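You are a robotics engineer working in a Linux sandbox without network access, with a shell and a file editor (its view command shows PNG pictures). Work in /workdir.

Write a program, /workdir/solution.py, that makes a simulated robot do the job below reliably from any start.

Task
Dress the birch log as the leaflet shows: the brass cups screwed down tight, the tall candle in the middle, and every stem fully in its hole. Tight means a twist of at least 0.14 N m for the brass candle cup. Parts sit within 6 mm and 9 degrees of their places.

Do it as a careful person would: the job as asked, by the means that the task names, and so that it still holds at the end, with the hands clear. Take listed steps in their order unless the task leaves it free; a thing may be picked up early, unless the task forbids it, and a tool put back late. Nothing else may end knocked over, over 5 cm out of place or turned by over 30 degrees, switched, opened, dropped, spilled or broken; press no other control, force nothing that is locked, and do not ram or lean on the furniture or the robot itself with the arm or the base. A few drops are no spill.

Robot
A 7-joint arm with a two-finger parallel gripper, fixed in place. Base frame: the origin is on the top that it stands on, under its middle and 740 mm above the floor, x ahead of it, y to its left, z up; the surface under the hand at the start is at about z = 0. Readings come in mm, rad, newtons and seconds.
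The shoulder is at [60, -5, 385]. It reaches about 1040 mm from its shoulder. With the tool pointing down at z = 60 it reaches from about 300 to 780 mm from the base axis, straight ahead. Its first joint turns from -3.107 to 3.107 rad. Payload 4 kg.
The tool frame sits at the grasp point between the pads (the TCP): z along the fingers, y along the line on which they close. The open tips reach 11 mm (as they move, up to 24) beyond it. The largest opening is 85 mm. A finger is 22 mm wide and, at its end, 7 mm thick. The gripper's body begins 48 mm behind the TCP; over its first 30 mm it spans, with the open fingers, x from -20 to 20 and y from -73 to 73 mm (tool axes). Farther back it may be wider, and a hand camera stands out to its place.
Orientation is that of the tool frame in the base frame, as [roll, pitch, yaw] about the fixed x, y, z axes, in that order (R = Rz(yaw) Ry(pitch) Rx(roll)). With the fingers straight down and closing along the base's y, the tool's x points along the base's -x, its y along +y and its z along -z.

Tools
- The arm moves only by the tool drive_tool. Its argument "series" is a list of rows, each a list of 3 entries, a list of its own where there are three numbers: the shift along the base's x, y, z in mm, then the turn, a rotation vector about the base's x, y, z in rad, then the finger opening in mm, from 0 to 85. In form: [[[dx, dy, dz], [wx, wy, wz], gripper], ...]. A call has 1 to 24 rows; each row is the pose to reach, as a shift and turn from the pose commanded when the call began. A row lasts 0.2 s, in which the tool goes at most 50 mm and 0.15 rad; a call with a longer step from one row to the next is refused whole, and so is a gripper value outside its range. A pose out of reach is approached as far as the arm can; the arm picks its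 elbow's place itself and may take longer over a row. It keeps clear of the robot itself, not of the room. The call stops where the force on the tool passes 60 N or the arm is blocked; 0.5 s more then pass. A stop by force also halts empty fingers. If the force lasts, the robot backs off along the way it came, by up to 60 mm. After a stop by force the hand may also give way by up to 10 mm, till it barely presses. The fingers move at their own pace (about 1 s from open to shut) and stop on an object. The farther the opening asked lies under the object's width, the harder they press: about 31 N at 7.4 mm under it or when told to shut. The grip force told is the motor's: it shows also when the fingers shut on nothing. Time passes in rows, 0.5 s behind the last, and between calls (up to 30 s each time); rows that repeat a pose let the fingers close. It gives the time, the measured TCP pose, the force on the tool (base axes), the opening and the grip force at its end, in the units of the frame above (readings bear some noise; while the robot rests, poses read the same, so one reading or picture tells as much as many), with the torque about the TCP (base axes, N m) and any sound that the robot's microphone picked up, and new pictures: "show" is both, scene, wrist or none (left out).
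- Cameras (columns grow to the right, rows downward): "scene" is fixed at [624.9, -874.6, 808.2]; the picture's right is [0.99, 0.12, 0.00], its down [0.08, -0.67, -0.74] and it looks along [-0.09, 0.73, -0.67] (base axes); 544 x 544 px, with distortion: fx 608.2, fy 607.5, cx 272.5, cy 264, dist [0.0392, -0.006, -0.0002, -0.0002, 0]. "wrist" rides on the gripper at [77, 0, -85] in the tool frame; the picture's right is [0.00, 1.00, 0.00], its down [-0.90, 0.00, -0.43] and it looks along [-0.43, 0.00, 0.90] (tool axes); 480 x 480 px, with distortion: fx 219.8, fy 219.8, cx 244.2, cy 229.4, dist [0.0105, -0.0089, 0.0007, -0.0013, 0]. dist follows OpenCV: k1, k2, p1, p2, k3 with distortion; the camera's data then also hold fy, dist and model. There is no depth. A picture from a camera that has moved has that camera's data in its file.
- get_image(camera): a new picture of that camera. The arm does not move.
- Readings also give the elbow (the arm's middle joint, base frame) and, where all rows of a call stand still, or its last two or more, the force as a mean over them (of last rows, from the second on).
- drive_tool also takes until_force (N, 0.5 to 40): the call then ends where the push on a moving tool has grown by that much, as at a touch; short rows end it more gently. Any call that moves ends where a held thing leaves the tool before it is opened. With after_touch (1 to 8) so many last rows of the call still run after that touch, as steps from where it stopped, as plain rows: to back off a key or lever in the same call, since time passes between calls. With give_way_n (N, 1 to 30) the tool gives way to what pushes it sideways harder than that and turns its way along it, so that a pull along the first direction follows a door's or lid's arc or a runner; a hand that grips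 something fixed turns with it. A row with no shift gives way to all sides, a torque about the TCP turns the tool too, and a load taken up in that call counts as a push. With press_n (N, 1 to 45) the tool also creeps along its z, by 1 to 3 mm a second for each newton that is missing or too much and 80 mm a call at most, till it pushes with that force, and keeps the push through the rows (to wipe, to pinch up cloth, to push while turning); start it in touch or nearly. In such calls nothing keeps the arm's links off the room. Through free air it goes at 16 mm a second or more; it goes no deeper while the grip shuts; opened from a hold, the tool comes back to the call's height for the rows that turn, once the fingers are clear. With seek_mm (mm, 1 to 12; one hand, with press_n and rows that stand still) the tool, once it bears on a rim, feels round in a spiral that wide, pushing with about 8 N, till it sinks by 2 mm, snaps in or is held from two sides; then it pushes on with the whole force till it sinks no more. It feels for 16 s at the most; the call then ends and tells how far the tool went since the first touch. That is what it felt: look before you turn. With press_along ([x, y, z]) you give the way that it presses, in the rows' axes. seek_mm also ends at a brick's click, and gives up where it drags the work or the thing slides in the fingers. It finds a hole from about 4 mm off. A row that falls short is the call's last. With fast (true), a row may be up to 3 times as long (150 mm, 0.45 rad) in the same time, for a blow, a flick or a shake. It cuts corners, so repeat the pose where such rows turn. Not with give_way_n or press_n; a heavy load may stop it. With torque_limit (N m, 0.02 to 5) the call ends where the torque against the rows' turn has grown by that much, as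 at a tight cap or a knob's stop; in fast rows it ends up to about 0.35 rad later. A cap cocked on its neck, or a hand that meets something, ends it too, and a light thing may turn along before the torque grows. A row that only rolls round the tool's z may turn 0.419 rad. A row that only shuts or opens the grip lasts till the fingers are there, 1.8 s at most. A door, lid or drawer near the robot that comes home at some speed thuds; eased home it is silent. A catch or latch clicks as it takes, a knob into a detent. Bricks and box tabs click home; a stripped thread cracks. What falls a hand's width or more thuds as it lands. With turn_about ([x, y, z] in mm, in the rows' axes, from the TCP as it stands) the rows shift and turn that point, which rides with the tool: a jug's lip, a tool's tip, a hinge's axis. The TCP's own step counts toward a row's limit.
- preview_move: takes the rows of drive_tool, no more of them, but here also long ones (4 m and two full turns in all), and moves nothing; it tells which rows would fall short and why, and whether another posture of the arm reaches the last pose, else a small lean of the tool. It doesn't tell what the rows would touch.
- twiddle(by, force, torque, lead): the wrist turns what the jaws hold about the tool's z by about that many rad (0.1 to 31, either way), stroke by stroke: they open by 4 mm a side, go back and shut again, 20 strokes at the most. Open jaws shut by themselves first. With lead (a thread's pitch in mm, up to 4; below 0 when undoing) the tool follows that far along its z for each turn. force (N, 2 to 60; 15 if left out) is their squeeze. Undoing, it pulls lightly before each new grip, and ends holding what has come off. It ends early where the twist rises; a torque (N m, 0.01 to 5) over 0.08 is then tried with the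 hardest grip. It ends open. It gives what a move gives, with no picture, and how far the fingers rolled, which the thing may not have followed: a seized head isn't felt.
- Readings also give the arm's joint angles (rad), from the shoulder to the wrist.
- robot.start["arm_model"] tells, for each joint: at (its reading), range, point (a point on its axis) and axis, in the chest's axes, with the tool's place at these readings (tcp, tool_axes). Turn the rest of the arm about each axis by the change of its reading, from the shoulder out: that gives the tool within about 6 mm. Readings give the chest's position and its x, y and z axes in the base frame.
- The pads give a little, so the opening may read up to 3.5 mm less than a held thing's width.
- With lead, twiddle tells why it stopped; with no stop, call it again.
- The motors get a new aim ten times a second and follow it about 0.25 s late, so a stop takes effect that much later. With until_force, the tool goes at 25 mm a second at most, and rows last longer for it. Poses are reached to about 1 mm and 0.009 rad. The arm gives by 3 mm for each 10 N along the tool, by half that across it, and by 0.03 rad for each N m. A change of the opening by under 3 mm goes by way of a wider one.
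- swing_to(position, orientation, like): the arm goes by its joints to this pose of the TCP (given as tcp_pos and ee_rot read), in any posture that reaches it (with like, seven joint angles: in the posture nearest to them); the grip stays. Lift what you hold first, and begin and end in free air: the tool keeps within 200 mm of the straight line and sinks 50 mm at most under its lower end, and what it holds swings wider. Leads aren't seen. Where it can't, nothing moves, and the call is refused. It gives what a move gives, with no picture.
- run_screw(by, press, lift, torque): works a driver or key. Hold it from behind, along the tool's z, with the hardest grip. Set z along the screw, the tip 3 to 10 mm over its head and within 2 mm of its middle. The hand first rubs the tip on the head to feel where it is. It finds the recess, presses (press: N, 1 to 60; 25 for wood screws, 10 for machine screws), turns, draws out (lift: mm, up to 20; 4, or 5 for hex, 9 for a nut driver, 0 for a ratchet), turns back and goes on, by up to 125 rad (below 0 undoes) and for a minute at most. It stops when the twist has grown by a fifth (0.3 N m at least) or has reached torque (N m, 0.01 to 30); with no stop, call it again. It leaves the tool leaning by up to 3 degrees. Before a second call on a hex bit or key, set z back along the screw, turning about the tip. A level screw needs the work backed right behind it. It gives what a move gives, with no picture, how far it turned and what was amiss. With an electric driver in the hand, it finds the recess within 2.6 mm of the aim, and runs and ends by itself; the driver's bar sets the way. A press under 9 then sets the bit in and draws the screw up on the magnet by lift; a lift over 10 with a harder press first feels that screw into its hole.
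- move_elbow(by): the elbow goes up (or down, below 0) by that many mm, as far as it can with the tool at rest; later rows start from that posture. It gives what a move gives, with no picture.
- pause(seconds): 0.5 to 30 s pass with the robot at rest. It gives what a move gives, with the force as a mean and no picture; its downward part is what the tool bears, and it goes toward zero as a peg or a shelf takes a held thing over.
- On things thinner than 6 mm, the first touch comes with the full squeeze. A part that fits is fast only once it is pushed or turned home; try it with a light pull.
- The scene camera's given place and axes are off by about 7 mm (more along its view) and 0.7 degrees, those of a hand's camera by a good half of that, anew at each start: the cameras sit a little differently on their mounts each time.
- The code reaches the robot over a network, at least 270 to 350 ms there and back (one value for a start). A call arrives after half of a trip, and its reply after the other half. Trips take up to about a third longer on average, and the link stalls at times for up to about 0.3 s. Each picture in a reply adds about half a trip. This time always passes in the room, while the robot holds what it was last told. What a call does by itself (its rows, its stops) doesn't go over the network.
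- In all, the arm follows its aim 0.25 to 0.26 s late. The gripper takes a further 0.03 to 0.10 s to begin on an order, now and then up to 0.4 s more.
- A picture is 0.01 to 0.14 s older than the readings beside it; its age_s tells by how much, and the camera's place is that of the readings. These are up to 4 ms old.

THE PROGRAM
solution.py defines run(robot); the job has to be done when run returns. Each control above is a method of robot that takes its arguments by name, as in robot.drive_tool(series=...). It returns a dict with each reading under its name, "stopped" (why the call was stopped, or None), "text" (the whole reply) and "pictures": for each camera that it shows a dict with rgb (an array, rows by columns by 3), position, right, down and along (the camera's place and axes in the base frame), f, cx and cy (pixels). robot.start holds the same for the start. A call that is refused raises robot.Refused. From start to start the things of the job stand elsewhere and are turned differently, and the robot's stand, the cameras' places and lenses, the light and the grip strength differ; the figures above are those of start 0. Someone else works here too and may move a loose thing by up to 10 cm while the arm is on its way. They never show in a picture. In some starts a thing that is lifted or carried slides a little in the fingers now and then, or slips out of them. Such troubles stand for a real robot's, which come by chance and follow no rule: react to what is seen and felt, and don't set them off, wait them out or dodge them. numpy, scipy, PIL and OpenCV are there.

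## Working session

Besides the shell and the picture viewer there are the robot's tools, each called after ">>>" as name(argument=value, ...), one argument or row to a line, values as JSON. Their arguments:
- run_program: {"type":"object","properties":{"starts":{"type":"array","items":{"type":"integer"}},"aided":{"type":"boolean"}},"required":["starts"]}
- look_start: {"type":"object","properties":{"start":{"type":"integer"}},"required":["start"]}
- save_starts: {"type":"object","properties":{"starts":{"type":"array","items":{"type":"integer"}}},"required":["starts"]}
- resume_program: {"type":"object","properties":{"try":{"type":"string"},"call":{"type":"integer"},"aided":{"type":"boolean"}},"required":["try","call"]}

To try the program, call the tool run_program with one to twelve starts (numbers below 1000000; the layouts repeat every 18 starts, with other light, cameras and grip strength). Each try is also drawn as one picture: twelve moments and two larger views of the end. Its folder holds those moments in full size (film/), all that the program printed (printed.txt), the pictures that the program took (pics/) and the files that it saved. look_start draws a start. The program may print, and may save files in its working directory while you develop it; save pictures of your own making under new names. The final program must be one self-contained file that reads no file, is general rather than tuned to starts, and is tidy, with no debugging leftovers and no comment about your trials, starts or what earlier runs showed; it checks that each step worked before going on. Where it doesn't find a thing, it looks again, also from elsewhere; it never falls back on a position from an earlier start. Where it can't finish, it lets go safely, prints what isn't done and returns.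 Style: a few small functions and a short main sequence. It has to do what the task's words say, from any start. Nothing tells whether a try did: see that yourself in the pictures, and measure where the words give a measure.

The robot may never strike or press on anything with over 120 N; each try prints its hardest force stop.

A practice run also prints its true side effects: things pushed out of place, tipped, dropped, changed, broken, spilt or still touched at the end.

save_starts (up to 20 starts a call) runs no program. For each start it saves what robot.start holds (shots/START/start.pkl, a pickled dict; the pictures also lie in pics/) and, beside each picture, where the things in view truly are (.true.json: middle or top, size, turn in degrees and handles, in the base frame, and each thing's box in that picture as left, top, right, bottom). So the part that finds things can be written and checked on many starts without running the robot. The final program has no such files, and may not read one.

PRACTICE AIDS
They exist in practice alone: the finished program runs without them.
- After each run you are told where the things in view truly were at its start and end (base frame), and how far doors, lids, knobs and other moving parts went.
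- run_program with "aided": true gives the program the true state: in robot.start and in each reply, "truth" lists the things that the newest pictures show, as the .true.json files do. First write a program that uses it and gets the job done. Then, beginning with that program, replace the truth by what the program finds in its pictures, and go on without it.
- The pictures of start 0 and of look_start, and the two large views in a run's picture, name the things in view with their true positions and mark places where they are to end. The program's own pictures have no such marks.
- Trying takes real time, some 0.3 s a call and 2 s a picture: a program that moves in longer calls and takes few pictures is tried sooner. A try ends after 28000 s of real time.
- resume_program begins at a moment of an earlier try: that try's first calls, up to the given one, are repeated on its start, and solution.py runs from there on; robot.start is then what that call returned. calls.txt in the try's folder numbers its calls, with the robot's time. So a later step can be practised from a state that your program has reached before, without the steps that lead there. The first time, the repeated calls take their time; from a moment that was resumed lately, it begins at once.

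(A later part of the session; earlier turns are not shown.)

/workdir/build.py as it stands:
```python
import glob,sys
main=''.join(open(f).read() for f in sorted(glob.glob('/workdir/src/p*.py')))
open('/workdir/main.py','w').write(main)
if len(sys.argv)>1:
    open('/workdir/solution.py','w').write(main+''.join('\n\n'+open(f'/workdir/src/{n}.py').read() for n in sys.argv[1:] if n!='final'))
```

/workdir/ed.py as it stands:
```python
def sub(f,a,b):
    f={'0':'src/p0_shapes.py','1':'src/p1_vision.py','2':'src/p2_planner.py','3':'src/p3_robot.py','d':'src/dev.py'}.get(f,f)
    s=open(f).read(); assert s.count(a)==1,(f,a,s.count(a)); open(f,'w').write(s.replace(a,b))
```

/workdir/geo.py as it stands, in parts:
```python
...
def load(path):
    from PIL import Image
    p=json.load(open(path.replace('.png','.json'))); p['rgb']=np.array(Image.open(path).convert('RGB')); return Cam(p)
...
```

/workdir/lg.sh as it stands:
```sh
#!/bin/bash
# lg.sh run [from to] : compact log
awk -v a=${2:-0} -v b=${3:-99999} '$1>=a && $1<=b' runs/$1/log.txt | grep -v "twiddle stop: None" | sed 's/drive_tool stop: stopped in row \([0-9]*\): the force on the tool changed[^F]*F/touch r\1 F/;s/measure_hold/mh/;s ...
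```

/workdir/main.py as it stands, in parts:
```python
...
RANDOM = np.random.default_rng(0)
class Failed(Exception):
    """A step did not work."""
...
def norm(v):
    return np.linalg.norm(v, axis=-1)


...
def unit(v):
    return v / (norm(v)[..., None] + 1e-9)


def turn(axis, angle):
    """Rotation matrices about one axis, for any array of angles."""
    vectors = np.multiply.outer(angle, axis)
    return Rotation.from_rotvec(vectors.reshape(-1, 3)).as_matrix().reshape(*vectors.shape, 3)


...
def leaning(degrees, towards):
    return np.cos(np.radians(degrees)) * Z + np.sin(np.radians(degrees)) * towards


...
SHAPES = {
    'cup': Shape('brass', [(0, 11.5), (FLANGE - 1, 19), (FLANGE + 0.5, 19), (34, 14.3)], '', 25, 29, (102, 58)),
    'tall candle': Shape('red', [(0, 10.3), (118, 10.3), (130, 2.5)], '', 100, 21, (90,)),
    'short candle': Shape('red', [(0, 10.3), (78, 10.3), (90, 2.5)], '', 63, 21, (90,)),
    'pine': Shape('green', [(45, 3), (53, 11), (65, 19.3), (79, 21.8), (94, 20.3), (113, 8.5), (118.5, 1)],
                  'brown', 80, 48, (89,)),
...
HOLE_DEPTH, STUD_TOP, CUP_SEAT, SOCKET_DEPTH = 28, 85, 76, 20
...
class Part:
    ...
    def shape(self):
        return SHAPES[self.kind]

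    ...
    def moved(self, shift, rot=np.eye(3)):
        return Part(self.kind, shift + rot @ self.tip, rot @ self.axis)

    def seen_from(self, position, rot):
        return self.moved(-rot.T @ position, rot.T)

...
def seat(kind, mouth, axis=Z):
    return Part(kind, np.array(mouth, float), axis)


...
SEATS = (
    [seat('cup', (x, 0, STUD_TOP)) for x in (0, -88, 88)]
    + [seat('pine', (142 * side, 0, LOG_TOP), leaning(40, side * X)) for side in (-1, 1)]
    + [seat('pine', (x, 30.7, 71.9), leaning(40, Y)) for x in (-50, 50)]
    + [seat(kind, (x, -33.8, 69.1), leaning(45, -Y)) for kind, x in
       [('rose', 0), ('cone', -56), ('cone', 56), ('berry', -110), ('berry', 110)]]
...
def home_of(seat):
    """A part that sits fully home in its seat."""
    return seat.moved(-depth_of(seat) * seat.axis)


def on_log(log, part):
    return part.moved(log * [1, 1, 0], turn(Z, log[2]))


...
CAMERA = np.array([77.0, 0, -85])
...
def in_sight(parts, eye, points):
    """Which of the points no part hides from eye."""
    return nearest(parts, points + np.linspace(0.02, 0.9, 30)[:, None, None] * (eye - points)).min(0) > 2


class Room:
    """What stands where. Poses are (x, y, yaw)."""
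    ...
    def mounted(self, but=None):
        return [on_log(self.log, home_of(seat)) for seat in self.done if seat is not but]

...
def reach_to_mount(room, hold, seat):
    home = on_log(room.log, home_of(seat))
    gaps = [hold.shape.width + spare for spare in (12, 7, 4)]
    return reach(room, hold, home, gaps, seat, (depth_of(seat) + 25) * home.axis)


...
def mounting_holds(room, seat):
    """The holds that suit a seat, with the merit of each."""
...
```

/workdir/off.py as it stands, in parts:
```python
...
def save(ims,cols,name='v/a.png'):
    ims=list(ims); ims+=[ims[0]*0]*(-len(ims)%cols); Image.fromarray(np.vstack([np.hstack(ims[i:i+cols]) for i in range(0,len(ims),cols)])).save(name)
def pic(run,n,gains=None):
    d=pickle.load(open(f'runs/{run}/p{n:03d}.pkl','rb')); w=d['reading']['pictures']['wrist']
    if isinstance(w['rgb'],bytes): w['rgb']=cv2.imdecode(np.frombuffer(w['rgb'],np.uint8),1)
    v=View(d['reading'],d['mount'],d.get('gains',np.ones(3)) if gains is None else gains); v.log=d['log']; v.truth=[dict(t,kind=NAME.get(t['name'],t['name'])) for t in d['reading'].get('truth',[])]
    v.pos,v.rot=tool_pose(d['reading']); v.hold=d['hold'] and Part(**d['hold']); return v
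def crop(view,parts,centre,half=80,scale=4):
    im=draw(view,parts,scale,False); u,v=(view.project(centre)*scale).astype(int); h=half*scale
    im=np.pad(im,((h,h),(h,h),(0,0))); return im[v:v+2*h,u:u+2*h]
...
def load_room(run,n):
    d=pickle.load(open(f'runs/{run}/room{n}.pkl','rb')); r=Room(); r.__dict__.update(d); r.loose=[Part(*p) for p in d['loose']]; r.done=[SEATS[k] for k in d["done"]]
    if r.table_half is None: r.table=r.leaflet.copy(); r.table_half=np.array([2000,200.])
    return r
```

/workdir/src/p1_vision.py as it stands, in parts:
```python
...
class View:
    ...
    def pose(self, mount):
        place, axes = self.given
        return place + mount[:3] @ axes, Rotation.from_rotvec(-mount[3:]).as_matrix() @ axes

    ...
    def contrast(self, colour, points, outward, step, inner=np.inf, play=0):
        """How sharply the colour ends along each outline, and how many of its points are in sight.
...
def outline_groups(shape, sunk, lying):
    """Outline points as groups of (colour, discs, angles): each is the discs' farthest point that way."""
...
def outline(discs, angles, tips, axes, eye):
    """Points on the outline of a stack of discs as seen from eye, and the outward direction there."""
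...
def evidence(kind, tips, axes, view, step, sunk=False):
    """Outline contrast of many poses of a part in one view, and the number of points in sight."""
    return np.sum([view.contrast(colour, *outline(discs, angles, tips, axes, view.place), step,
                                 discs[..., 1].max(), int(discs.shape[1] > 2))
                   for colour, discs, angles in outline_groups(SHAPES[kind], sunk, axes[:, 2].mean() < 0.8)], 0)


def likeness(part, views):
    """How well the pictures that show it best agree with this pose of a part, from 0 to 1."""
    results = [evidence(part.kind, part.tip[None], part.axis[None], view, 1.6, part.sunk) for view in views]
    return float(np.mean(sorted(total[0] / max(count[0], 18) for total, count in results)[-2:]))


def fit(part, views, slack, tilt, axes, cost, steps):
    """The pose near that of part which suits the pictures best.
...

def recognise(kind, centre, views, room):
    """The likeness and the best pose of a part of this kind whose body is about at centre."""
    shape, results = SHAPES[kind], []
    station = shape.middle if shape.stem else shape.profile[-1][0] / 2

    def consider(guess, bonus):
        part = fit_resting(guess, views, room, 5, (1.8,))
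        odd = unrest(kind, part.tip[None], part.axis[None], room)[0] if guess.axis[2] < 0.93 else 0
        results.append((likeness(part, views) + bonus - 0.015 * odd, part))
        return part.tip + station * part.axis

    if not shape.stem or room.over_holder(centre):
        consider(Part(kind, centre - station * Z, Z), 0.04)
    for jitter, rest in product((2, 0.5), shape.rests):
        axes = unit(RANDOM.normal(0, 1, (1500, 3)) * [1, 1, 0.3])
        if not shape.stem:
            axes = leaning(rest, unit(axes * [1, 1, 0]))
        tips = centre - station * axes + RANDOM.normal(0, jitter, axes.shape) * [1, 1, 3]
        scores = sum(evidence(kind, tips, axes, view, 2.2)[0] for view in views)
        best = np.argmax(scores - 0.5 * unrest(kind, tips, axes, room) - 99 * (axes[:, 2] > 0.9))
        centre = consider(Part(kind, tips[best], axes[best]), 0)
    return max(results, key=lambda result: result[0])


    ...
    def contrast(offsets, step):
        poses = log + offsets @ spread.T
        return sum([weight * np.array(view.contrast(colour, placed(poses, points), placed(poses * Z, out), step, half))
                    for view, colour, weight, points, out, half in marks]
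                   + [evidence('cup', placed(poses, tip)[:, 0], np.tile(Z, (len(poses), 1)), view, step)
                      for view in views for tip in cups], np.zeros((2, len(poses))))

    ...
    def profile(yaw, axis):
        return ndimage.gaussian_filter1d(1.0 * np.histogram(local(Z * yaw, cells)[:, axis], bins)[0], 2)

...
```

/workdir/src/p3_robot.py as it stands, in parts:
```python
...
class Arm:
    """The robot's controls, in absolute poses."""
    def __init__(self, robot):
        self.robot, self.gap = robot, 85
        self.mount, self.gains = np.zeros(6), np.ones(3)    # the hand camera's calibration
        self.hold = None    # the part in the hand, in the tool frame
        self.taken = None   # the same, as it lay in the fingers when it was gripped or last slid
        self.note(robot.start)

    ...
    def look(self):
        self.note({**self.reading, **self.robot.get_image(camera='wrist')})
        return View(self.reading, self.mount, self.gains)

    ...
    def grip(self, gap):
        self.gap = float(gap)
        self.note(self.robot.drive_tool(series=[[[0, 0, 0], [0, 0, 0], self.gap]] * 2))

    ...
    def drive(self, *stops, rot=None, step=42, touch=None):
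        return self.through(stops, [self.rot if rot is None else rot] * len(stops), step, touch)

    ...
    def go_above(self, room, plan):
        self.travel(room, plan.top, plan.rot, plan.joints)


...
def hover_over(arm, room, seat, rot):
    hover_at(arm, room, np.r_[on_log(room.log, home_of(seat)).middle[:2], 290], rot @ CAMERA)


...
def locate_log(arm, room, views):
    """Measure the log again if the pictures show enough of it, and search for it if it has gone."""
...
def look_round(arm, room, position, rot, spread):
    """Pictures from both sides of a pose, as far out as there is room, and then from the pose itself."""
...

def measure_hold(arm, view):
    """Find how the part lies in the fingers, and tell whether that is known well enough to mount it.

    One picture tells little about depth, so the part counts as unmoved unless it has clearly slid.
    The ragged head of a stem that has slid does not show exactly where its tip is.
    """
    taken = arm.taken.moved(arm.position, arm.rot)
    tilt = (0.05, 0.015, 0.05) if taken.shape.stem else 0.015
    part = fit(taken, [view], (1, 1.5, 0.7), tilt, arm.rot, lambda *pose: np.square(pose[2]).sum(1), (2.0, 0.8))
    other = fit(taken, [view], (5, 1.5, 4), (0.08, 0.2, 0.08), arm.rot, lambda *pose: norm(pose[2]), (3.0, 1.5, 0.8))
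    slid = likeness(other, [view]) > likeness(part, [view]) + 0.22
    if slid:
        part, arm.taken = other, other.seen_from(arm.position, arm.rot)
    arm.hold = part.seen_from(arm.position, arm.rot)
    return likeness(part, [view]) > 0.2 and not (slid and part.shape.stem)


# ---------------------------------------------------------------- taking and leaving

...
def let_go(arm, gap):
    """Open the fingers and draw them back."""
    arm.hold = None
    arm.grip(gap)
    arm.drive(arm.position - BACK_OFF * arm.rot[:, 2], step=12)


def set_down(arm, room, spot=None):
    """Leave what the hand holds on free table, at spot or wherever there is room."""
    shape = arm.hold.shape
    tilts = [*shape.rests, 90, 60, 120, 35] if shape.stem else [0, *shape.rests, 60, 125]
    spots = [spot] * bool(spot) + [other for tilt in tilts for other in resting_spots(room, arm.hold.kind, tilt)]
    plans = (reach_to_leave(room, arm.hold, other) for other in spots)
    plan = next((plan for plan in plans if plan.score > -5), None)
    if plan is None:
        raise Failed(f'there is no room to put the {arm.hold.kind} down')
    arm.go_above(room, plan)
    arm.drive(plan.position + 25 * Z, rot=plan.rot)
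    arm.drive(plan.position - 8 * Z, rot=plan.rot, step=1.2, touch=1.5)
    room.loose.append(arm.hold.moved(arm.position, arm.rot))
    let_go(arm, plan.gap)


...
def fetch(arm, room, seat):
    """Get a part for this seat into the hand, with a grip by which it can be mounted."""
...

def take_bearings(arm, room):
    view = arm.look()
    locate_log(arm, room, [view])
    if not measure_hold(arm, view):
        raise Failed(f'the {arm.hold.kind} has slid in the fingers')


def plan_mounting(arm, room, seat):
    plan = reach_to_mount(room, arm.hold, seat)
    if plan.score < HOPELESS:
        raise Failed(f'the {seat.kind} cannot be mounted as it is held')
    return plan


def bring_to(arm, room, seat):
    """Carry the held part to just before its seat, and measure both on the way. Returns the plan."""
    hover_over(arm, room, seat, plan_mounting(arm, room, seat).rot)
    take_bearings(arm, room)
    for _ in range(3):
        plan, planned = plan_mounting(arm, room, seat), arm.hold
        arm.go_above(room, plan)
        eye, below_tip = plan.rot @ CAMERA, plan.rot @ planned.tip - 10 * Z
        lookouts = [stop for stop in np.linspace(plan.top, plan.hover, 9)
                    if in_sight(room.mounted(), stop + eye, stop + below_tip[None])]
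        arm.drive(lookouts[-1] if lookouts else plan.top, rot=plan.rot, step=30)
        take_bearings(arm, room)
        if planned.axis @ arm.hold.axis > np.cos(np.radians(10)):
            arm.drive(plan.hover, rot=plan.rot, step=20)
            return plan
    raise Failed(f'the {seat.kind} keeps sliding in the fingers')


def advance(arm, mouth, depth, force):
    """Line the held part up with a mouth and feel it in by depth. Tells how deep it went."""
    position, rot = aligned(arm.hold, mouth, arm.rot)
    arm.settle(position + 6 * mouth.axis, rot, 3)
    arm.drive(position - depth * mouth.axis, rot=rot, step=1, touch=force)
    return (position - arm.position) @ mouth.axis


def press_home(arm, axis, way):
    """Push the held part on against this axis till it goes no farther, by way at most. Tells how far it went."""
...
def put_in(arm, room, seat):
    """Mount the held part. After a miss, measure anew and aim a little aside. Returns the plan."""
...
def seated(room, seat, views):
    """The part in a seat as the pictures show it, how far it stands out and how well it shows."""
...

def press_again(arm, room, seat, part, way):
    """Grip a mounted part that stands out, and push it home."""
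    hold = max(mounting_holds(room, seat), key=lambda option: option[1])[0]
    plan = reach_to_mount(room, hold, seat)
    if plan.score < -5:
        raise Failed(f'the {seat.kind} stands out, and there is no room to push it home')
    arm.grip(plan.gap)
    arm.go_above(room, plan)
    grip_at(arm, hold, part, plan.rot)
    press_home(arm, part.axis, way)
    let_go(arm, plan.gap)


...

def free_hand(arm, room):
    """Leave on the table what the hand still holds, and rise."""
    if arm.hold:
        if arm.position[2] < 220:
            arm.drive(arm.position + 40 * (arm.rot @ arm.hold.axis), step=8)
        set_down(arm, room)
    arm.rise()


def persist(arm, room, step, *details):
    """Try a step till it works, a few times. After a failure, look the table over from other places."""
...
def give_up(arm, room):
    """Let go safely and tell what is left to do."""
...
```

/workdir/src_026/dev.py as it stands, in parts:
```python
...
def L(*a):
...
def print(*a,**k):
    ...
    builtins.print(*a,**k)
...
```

View /workdir/runs/026_start113/film.png

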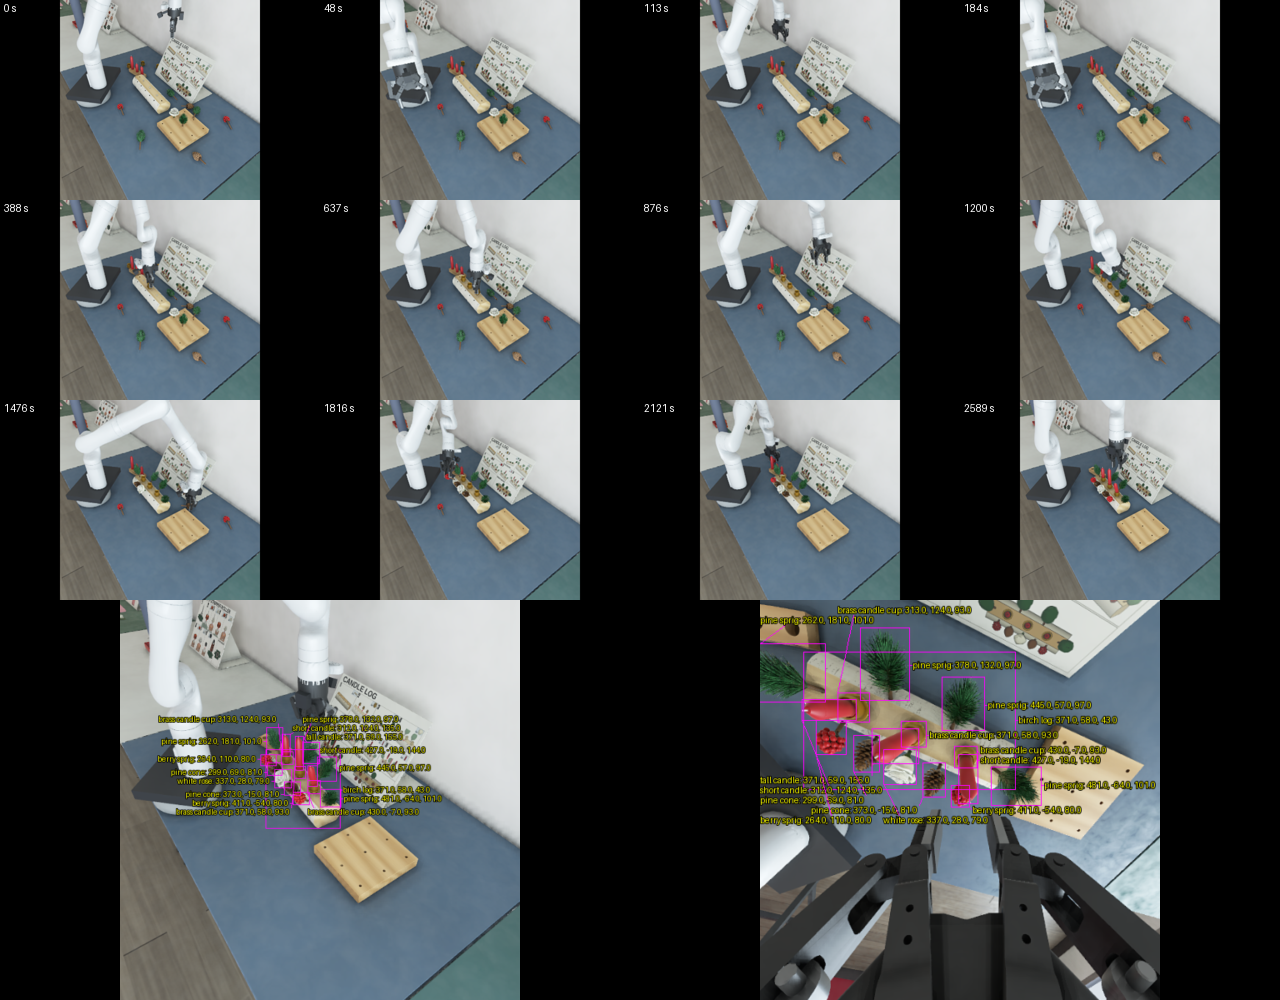

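```bash
cd /workdir && export OMP_NUM_THREADS=1 && cat > t50.py <<'E'
from off import *
ims=[]
for n in (233,244,245):
    v=pic('026_start113',n); h=v.hold.moved(v.pos,v.rot); print(n,likeness(h,[v]))
    ims.append(crop(v,[h],h.tip+30*h.axis,70,3))
for n in (246,247,248):
    v=pic('026_start113',n); h=on_log(v.log,home_of(SEATS[14])); h.sunk=True; ims.append(crop(v,[h],h.tip+50*h.axis,70,3))
save(ims,3)
E
python3 t50.py; grep -h "seated.*candle" runs/02[1456]_*/log.txt | awk '{print $10,$12}' | sort -k2 -n | awk '{printf "%s/%s ",$1,$2}' | cut -c1-1500
```

```text
233 0.5863519257969325
244 0.589504901982016
245 0.6712818867539706
-10.7/0.60 -12.3/0.60 -3.4/0.94 -3.7/0.94 -3.9/0.94 -2.6/0.95 -2.8/0.95 -3.0/0.95 -3.3/0.95 -3.3/0.95 -3.4/0.95 -3.5/0.95 -3.6/0.95 -3.6/0.95 -3.7/0.95 -3.9/0.95 -4.2/0.95 -4.3/0.95 -2.3/0.96 -2.5/0.96 -2.7/0.96 -2.8/0.96 -2.9/0.96 -3.0/0.96 -3.2/0.96 -3.2/0.96 -3.4/0.96 -3.9/0.96 -3.9/0.96 -4.0/0.96 -4.9/0.96 -2.0/0.97 -2.1/0.97 -2.3/0.97 -2.4/0.97 -2.5/0.97 -2.6/0.97 -2.7/0.97 -2.7/0.97 -2.7/0.97 -2.7/0.97 -2.7/0.97 -2.8/0.97 -2.8/0.97 -2.8/0.97 -2.8/0.97 -2.9/0.97 -2.9/0.97 -3.0/0.97 -3.0/0.97 -3.1/0.97 -3.1/0.97 -3.1/0.97 -3.2/0.97 -3.2/0.97 -3.4/0.97 -3.4/0.97 -3.5/0.97 -3.5/0.97 -3.7/0.97 -3.9/0.97 -4.2/0.97 -4.2/0.97 -4.6/0.97 -2.2/0.98 -2.2/0.98 -2.3/0.98 -2.3/0.98 -2.5/0.98 -2.7/0.98 -2.7/0.98 -2.8/0.98 -2.8/0.98 -2.8/0.98 -2.9/0.98 -3.0/0.98 -3.0/0.98 -3.1/0.98 -3.2/0.98 -3.3/0.98 -3.6/0.98 -2.7/0.99 -3.3/0.99 
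```

View /workdir/v/a.png

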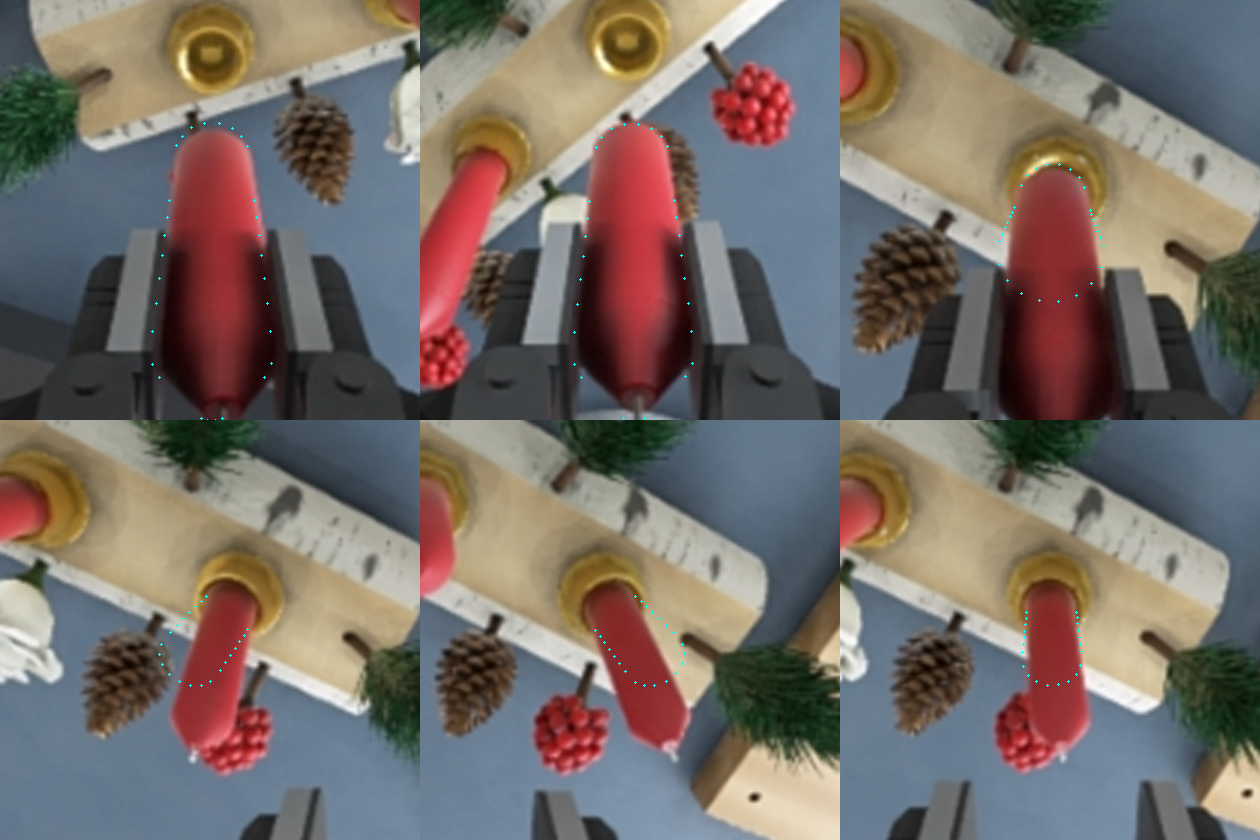

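```bash
cd /workdir && export OMP_NUM_THREADS=1 && cat > t51.py <<'E'
from off import *
import sys
rows=[]
for d in sorted(glob.glob('runs/02[1456]_start*')):
    run=d[5:]
    if run=='021_start47': continue
    first=False
    for l in open(d+'/log.txt'):
        w=l.split()
        if len(w)>3 and w[3]=='take': first=True; taken=None
        if len(w)>3 and w[3]=='measure_hold':
            n=int(w[2][1:])
            try: v=pic(run,n)
            except Exception as e: continue
            if v.hold is None: continue
            if taken is None: taken=v.hold
            h=taken.moved(v.pos,v.rot); T=[t for t in v.truth if t['kind']==h.kind]
            if not T: continue
            t=min(T,key=lambda t:norm(np.array(t['centre'])-h.middle))
            e=v.rot.T@(np.array(t['centre'])-h.tip-h.axis*t['size'][2]/2); dt=t['tilt']-np.degrees(np.arccos(h.axis[2].clip(-1,1)))
            rows.append((run,n,h.kind,taken,e,dt,first)); first=False
pickle.dump([(a,b,c,dict(vars(d)),e,f,g) for a,b,c,d,e,f,g in rows],open('v/held.pkl','wb'))
import collections
print(collections.Counter(r[2] for r in rows if r[6]))
for run,n,k,_,e,dt,first in rows:
    if (norm(e)>(5 if SHAPES[k].stem else 3) or abs(dt)>(9 if SHAPES[k].stem else 4)) and norm(e)<60 and abs(dt)<90 and (not SHAPES[k].stem or first): print(run,n,k,e.round(),round(dt),'first'*first)
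E
python3 t51.py | head -60
```

```text
Counter({'pine': 67, 'cup': 53, 'berry': 29, 'short candle': 29, 'cone': 28, 'rose': 17, 'tall candle': 14})
021_start24 201 tall candle [-3. -0.  0.] -1 
021_start49 60 pine [-5. -0. -3.] 3 first
024_start112 171 tall candle [-3. -0.  1.] 0 first
024_start118 106 rose [ 15.   0. -20.] 47 first
024_start118 204 short candle [ 5. -1. 12.] 1 first
024_start118 205 short candle [ 4.  0. 12.] 1 
024_start118 206 short candle [ 4.  0. 12.] 1 
024_start118 207 short candle [ 4.  1. 11.] 1 
024_start118 208 short candle [ 4. -1. 11.] 1 
024_start118 209 short candle [ 4.  0. 12.] 1 
024_start118 210 short candle [ 4. -1. 12.] 1 
024_start118 211 short candle [ 4.  1. 12.] 1 
024_start118 212 short candle [ 4. -0. 12.] 1 
024_start118 213 short candle [ 4.  0. 12.] 2 
024_start124 106 pine [-7.  0. -1.] 1 first
025_start100 339 short candle [ -8.  -0. -18.] 0 first
025_start100 340 short candle [ -6.   0. -20.] 0 
025_start100 341 short candle [ -7.   0. -19.] 0 
025_start100 342 short candle [ -7.   0. -19.] 0 
025_start100 343 short candle [ -7.  -0. -19.] 0 
025_start100 344 short candle [ -7.  -1. -19.] 0 
025_start100 345 short candle [ -7.   0. -19.] 0 
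025_start100 346 short candle [ -7.   0. -19.] 0 
025_start100 347 short candle [ -7.  -0. -19.] 0 
025_start100 348 short candle [ -7.  -0. -19.] 0 
025_start100 368 short candle [-3. -1.  2.] 0 first
025_start100 369 short candle [-4.  0.  2.] 0 
026_start115 95 pine [-5.  0. -1.] 1 first
026_start125 236 short candle [-3. -1.  0.] 0 first
026_start125 237 short candle [-3. -0.  2.] 0 
```

```bash
cd /workdir && export OMP_NUM_THREADS=1 && ./lg.sh 024_start118 1880 2260 | grep -v "fit_log\|elbow" | grep -A26 "cg short" | cut -c1-110 | head -44; echo; ./lg.sh 025_start100 2760 3010 | grep -v "fit_log\|elbow" | cut -c1-110 | head -24
```

```text
1880 p186 cg short candle [246.4,171.4,71.0] 6.3 [0.0,0.0,13.3] ang20 sk-0 gap45.0 lean19 
1896 p189 lc 0.97 e[-0.4,1.1,-0.0] tilt0+0 yaw+0
1896 p189 cg short candle [246.6,172.1,71.0] 6.3 [0.0,0.0,13.3] ang20 sk-0 gap45.0 lean19 
1907 p192 at e[-0.1,1.5,0.0] tilt0+0 yaw+0
1917 p192 clasp True asked 15.5 gap 20.7 F 20.0
1921 p192 take [1.1,0.0,14.0] ang20 sk-0
1924 p193 mh 0.98 [-0.0,-0.6,14.0] ang19 sk-0 e[0.3,-0.6,-0.8] tilt20-1 yaw+40
1928 p194 mh 0.92 [0.2,-0.1,14.2] ang19 sk-0 e[0.4,-0.5,-0.4] tilt1-1 yaw+0
1930 p194 bring_to score 7.7 gap 33 lean 19 yz -0.00
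1937 p194 advance depth 9.0
1937 p194 touch r15 F [1.8, -0.1, 0.8] z 166.2 gap 20.7
1941 p194 touch r4 F [2.9, -0.4, -0.9] z 166.2 gap 20.7
1943 p194 press_home 11.4 of 17.0
1957 p197 seated short candle seat13 fit out -2.3 like 0.97 T [0.1,-0.4,0.0] tilt 0
1957 p197 cg short candle [273.3,123.6,71.0] 3.9 [0.0,0.0,13.3] ang40 sk-0 gap45.0 lean39 
1972 p200 lc 0.94 e[-1.9,2.3,0.0] tilt0+0 yaw+0
1972 p200 cg short candle [272.1,126.3,71.0] 3.9 [0.0,0.0,13.3] ang40 sk-0 gap45.0 lean39 
1984 p203 at e[-2.0,3.2,-0.0] tilt0+0 yaw+0
1995 p203 clasp True asked 15.5 gap 20.7 F 19.3
1999 p203 take [0.1,0.0,12.4] ang40 sk-0
2003 p204 mh 0.94 [9.5,-1.3,20.7] ang31 sk-1 e[2.7,-0.4,-2.1] tilt41-10 yaw+72
2012 p205 mh 0.82 [9.6,-0.0,20.5] ang32 sk-1 e[3.5,-0.0,-2.4] tilt9-9 yaw+0
2014 p205 bring_to score 7.1 gap 33 lean 31 yz -0.02
2018 p205 touch r9 F [0.3, -0.7, 0.2] z 194.2 gap 20.3
2020 p205 advance depth 1.3
2024 p206 mh 0.99 [9.2,0.4,20.4] ang31 sk-1 e[3.2,0.6,-2.6] tilt40-9 yaw+73
2030 p207 mh 0.85 [9.3,0.6,20.4] ang32 sk-1 e[3.2,-0.0,-1.8] tilt9-9 yaw+0
2032 p207 bring_to score 7.1 gap 33 lean 31 yz -0.02
2033 p207 touch r10 F [-0.3, 0.5, 0.0] z 194.0 gap 20.3
2036 p207 advance depth 1.2
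2041 p208 mh 0.99 [9.0,-0.0,20.3] ang32 sk-1 e[2.7,1.1,-1.8] tilt41-9 yaw+74
2046 p209 mh 0.85 [9.4,0.5,20.5] ang32 sk-1 e[2.8,0.4,-2.5] tilt9-9 yaw+0
2048 p209 bring_to score 7.1 gap 33 lean 32 yz -0.02
2051 p209 touch r12 F [-0.5, -0.7, -0.8] z 192.7 gap 20.3
2054 p209 advance depth 2.6
2059 p210 mh 1.00 [9.0,-0.3,20.4] ang31 sk-1 e[2.9,0.7,-2.0] tilt41-10 yaw+73
2064 p211 mh 0.82 [9.5,0.5,20.6] ang31 sk-1 e[3.0,-0.2,-2.6] tilt9-9 yaw+0
2066 p211 bring_to score 7.1 gap 33 lean 31 yz -0.02
2070 p211 touch r10 F [-1.0, -0.3, -0.7] z 194.0 gap 20.3
2073 p211 advance depth 1.6
2079 p212 mh 0.99 [9.1,0.4,20.4] ang32 sk-1 e[2.7,1.0,-2.5] tilt40-9 yaw+74
2085 p213 mh 0.83 [9.5,0.3,20.5] ang32 sk-1 e[3.0,0.4,-1.9] tilt10-10 yaw+0
2087 p213 bring_to score 7.1 gap 33 lean 32 yz -0.02
--

2760 p320 take [0.8,0.0,13.1] ang20 sk0
2760 p320 HEARD thud
2762 p320 !!! FAILED 2762 s: DROPPED the short candle from z 230.
2807 p333 survey sh0.86 sh0.70 be0.66 pi0.73 pi0.73 pi0.68 co0.84 table [652.5,400.0] [1.04 1.05 1.03] n=7
2807 p333 cg short candle [256.6,189.0,71.0] 6.5 [0.0,0.0,13.3] ang20 sk-0 gap44.6 lean20 
2853 p336 lc 0.74 e[0.9,-1.0,-20.0] tilt0+0 yaw+0
2853 p336 cg short candle [256.9,189.0,71.0] 6.5 [0.0,0.0,13.3] ang20 sk-0 gap44.6 lean20 
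2863 p338 at e[0.8,-1.2,-20.0] tilt0+0 yaw+0
2874 p338 clasp True asked 15.5 gap 20.5 F 13.1
2878 p338 take [0.2,0.0,13.7] ang20 sk-0
2881 p339 mh 0.70 [12.9,-0.5,26.1] ang-14 sk-1 e[9.8,-0.3,31.2] tilt20-6 yaw-166
2889 p340 mh 0.88 [13.1,-0.0,26.2] ang-14 sk-1 e[8.8,0.1,32.5] tilt34-34 yaw-43
2891 p340 bring_to score 7.2 gap 33 lean 14 yz -0.01
2898 p340 advance depth 9.2
2902 p340 press_home 16.4 of 16.8
2907 p341 mh 0.84 [12.8,0.2,26.2] ang-15 sk-1 e[9.2,0.2,32.1] tilt20-6 yaw-165
2913 p342 mh 0.88 [12.9,0.3,26.2] ang-14 sk-1 e[8.7,0.4,31.6] tilt34-34 yaw-5
2915 p342 bring_to score 7.2 gap 33 lean 15 yz -0.01
2922 p342 advance depth 9.9
2926 p342 press_home 15.8 of 16.1
2932 p343 mh 0.82 [12.8,0.3,26.1] ang-14 sk-1 e[9.4,0.6,31.5] tilt20-5 yaw-165
2936 p344 mh 0.89 [12.9,0.0,26.1] ang-14 sk-1 e[9.4,0.8,32.4] tilt34-34 yaw-29
2938 p344 bring_to score 7.2 gap 33 lean 15 yz -0.01
2946 p344 advance depth 9.0
```

```bash
cd /workdir && export OMP_NUM_THREADS=1 && cat > t52.py <<'E'
from off import *
import sys,collections
rows=pickle.load(open('v/held.pkl','rb')); res=collections.defaultdict(list)
for run,n,k,h,e,dt,first in rows:
    if SHAPES[k].stem or k not in sys.argv[1].split(','): continue
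    if abs(dt)>90: continue
    v=pic(run,n); taken=Part(**h).moved(v.pos,v.rot)
    part=fit(taken,[v],(1,1.5,.7),.015,v.rot,lambda *p:np.square(p[2]).sum(1),(2.,.8))
    other=fit(taken,[v],(5,1.5,4),(.08,.2,.08),v.rot,lambda *p:norm(p[2]),(3.,1.5,.8))
    c,d,a=outline_groups(part.shape,False,False)[-1]
    t,m=v.contrast(c,*outline(d,a,part.tip[None],part.axis[None],v.place),1.6,d[...,1].max(),int(d.shape[1]>2))
    res[k,bool(norm(e)>8)].append((t[0]/max(m[0],1),likeness(part,[v]),likeness(other,[v])-likeness(part,[v]),run[-3:],n))
for key,r in res.items():
    r=sorted(r); print(key,len(r),'cap',np.percentile([x[0] for x in r],[0,5,50,100]).round(2),'like',np.percentile([x[1] for x in r],[0,5,50,100]).round(2),'gain',np.percentile([x[2] for x in r],[0,50,95,100]).round(2),[(x[3],x[4],round(float(x[0]),2)) for x in r[:3]])
E
python3 t52.py "short candle,tall candle" & python3 t52.py cup; wait
```

```text
('cup', False) 100 cap [0.75 0.91 0.99 1.  ] like [0.67 0.83 0.9  1.  ] gain [-0.08  0.01  0.06  0.13] [('112', 33, 0.75), ('t24', 56, 0.82), ('t49', 24, 0.82)]
('tall candle', False) 40 cap [0.42 0.5  0.91 1.  ] like [0.57 0.69 0.92 1.  ] gain [-0.01  0.02  0.16  0.23] [('105', 199, 0.42), ('t21', 212, 0.48), ('105', 203, 0.5)]
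('short candle', False) 66 cap [0.5  0.68 0.91 0.99] like [0.53 0.58 0.87 0.99] gain [0.   0.05 0.17 0.24] [('118', 233, 0.5), ('112', 187, 0.59), ('109', 201, 0.67)]
('short candle', True) 20 cap [0.   0.   0.3  0.67] like [0.2  0.28 0.34 0.57] gain [0.43 0.47 0.54 0.56] [('100', 339, 0.0), ('100', 343, 0.0), ('100', 347, 0.0)]
```

```bash
cd /workdir && export OMP_NUM_THREADS=1 && cat > e57.py <<'E'
from ed import sub
s=open('src/p3_robot.py').read()
def swap(s,first,after,new):
    i,j=s.index(first),s.index(after); return s[:i]+new+s[j:]
s=swap(s,'def measure_hold','# ---------------------------------------------------------------- taking and leaving','''def measure_hold(arm, view):
    """Find how the part lies in the fingers.

    One picture tells little about depth, so a part that has clearly slid has to be gripped afresh.
    """
    taken = arm.taken.moved(arm.position, arm.rot)
    stem = bool(taken.shape.stem)
    tilt = (0.05, 0.015, 0.05) if stem else 0.015
    part = fit(taken, [view], (1, 1.5, 0.7), tilt, arm.rot, lambda *pose: np.square(pose[2]).sum(1), (2.0, 0.8))
    other = fit(taken, [view], (5, 1.5, 4), (0.08, 0.2, 0.08), arm.rot, lambda *pose: norm(pose[2]), (3.0, 1.5, 0.8))
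    slid = likeness(other, [view]) > likeness(part, [view]) + (0.22 if stem else 0.33)
    arm.hold = (other if slid and stem else part).seen_from(arm.position, arm.rot)
    if slid or likeness(part, [view]) < 0.2:
        raise Failed(f'the {part.kind} has slid in the fingers')


''')
s=swap(s,'def take_bearings','def plan_mounting','''def take_bearings(arm, room):
    view = arm.look()
    locate_log(arm, room, [view])
    measure_hold(arm, view)


''')
s=swap(s,'def bring_to','def advance','''def bring_to(arm, room, seat):
    """Carry the held part to just before its seat, and measure both on the way. Returns the plan."""
    hover_over(arm, room, seat, plan_mounting(arm, room, seat).rot)
    take_bearings(arm, room)
    plan = plan_mounting(arm, room, seat)
    arm.go_above(room, plan)
    eye, below_tip = plan.rot @ CAMERA, plan.rot @ arm.hold.tip - 10 * Z
    lookouts = [stop for stop in np.linspace(plan.top, plan.hover, 9)
                if in_sight(room.mounted(), stop + eye, stop + below_tip[None])]
    arm.drive(lookouts[-1] if lookouts else plan.top, rot=plan.rot, step=30)
    take_bearings(arm, room)
    arm.drive(plan.hover, rot=plan.rot, step=20)
    return plan


''')
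s=swap(s,'def press_again','def free_hand','''def grip_mounted(arm, room, seat, part):
    """Grip a part that sits badly in its seat. Returns the opening that there is room for."""
    hold = max(mounting_holds(room, seat), key=lambda option: option[1])[0]
    plan = reach_to_mount(room, hold, seat)
    if plan.score < -5:
        raise Failed(f'the {seat.kind} sits badly, and there is no room to grip it')
    arm.grip(plan.gap)
    arm.go_above(room, plan)
    grip_at(arm, hold, part, plan.rot)
    return plan.gap


def inspect(arm, room, seat):
    """Look at a mounted part from above. Push it home if it stands out, and draw a leaning candle out."""
    hover_over(arm, room, seat, arm.rot)
    views = look_round(arm, room, arm.position, arm.rot, 70)
    locate_log(arm, room, views)
    part, out, score = seated(room, seat, views)
    if 'candle' in seat.kind:
        leaner = fit(part, views, 6, 0.15, np.eye(3), lambda *pose: norm(pose[2]), (3.0, 1.5, 0.8))
        if likeness(leaner, views) > max(score + 0.15, 0.7):
            grip_mounted(arm, room, seat, leaner)
            room.done.remove(seat)
            arm.drive(arm.position + 40 * leaner.axis, step=4)
            raise Failed(f'the {seat.kind} leans in its cup')
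    if score < 0.25:
        room.done.remove(seat)
        raise Failed(f'the {seat.kind} is not in its place')
    if out > 7.5 and seat.kind != 'cup':
        gap = grip_mounted(arm, room, seat, part)
        press_home(arm, part.axis, out + 4)
        let_go(arm, gap)


def mount(arm, room, seat):
    """Fetch and mount the part for a seat, unless it has one; then check that it sits."""
    if seat not in room.done:
        fetch(arm, room, seat)
        let_go(arm, max(put_in(arm, room, seat).gap, arm.gap))
        room.done.append(seat)
    inspect(arm, room, seat)


''')
open('src/p3_robot.py','w').write(s)
sub('3',"when it was gripped or last slid","when it was gripped")
sub('3',"arm.drive(plan.position - 8 * Z, rot=plan.rot, step=1.2, touch=1.5)","arm.drive(plan.position - (8 if shape.stem else 25) * Z, rot=plan.rot, step=1.2, touch=1.5)")
E
python3 e57.py; python3 build.py; cat > t53.py <<'E'
from off import *
room=load_room('026_start113',1); room.done=list(SEATS)
for ns,k in (((246,247,248),14),((291,292,293),14),((288,289,290),13),((285,286,287),12)):
    vs=[pic('026_start113',n) for n in ns]; room.log=vs[-1].log
    for _ in range(2):
        part,out,score=seated(room,SEATS[k],vs)
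        l=fit(part,vs,6,.15,np.eye(3),lambda *p:norm(p[2]),(3.,1.5,.8))
        print(k,round(score,2),round(likeness(l,vs),2),'tilt %.0f'%np.degrees(np.arccos(l.axis[2])),(l.tip+l.axis*l.shape.profile[-1][0]/2).round())
E
python3 t53.py
cat > src/ex8.py <<'E'
# ---- test: a candle left leaning, and a candle that has slid
_once={'lean':True,'slide':True}
_push=push_in
def push_in(arm,mouth):
    if _once['lean']:
        _once['lean']=False
        a=RANDOM.uniform(0,6.28); ax=leaning(17,turn(Z,int(arm.reading['t'])%6)@X)
        m=Part(mouth.kind,mouth.tip,ax); d=advance(arm,m,9,2.5); d+=press_home(arm,ax,10); L('LEANED depth',d)
        return True
    return _push(arm,mouth)
_grip_at=grip_at
def grip_at(arm,hold,part,rot):
    if 'candle' in part.kind and _once['slide'] and not _once['lean'] and part.tip[2]<5:
        _once['slide']=False; L('FAKE SLIDE')
        _grip_at(arm,hold,part.moved(12*Z),rot); return
    _grip_at(arm,hold,part,rot)
def _run(robot):
    arm, room = Arm(robot), Room()
    try:
        arm.drive(np.r_[arm.position[:2], max(arm.position[2], 350)])
        persist(arm, room, calibrate)
        for k in ((1,13) if robot.start['tcp_pos'][0]>500 else (0,12)):
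            persist(arm, room, mount, SEATS[k])
    except Failed:
        give_up(arm, room)
E
python3 build.py dev ex8
```

```text
14 0.61 0.74 tilt 14 [429. -13. 121.]
14 0.61 0.74 tilt 14 [429. -13. 121.]
14 0.58 0.75 tilt 14 [430. -13. 122.]
14 0.6 0.75 tilt 15 [430. -13. 122.]
13 0.97 0.97 tilt 1 [313. 123. 132.]
13 0.97 0.97 tilt 1 [313. 123. 132.]
12 0.97 0.97 tilt 1 [372.  58. 152.]
12 0.97 0.97 tilt 1 [372.  58. 152.]
```

```bash
cd /workdir && export OMP_NUM_THREADS=1 && cat > e58.py <<'E'
from ed import sub
sub('3',"        leaner = fit(part, views, 6, 0.15, np.eye(3), lambda *pose: norm(pose[2]), (3.0, 1.5, 0.8))\n","        leaner = fit_leaning(on_log(room.log, seat), views)\n")
sub('1','''def recognise(''','''def fit_leaning(mouth, views):
    """Fit a candle that is stuck aslant in the mouth of its cup."""
    axes = leaning(RANDOM.uniform(5, 25, (600, 1)), unit(RANDOM.normal(0, 1, (600, 3)) * [1, 1, 0]))
    tips = mouth.tip - RANDOM.uniform(5, SOCKET_DEPTH, (600, 1)) * axes
    best = np.argmax(sum(evidence(mouth.kind, tips, axes, view, 2.2, True)[0] for view in views))
    guess = Part(mouth.kind, tips[best], axes[best], True)
    return fit(guess, views, 2, 0.04, np.eye(3), lambda *pose: norm(pose[2]), (1.5, 0.8))


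def recognise(''')
sub('t53.py',"fit(part,vs,6,.15,np.eye(3),lambda *p:norm(p[2]),(3.,1.5,.8))","fit_leaning(on_log(room.log,SEATS[k]),vs)")
E
python3 e58.py; python3 build.py dev ex8; python3 t53.py
```

```text
14 0.61 0.88 tilt 19 [428. -18. 140.]
14 0.61 0.89 tilt 18 [428. -18. 141.]
14 0.58 0.89 tilt 18 [428. -18. 141.]
14 0.59 0.89 tilt 17 [428. -18. 141.]
13 0.97 0.97 tilt 1 [313. 123. 133.]
13 0.97 0.97 tilt 1 [313. 123. 133.]
12 0.97 0.97 tilt 1 [372.  58. 153.]
12 0.97 0.97 tilt 1 [372.  58. 153.]
```

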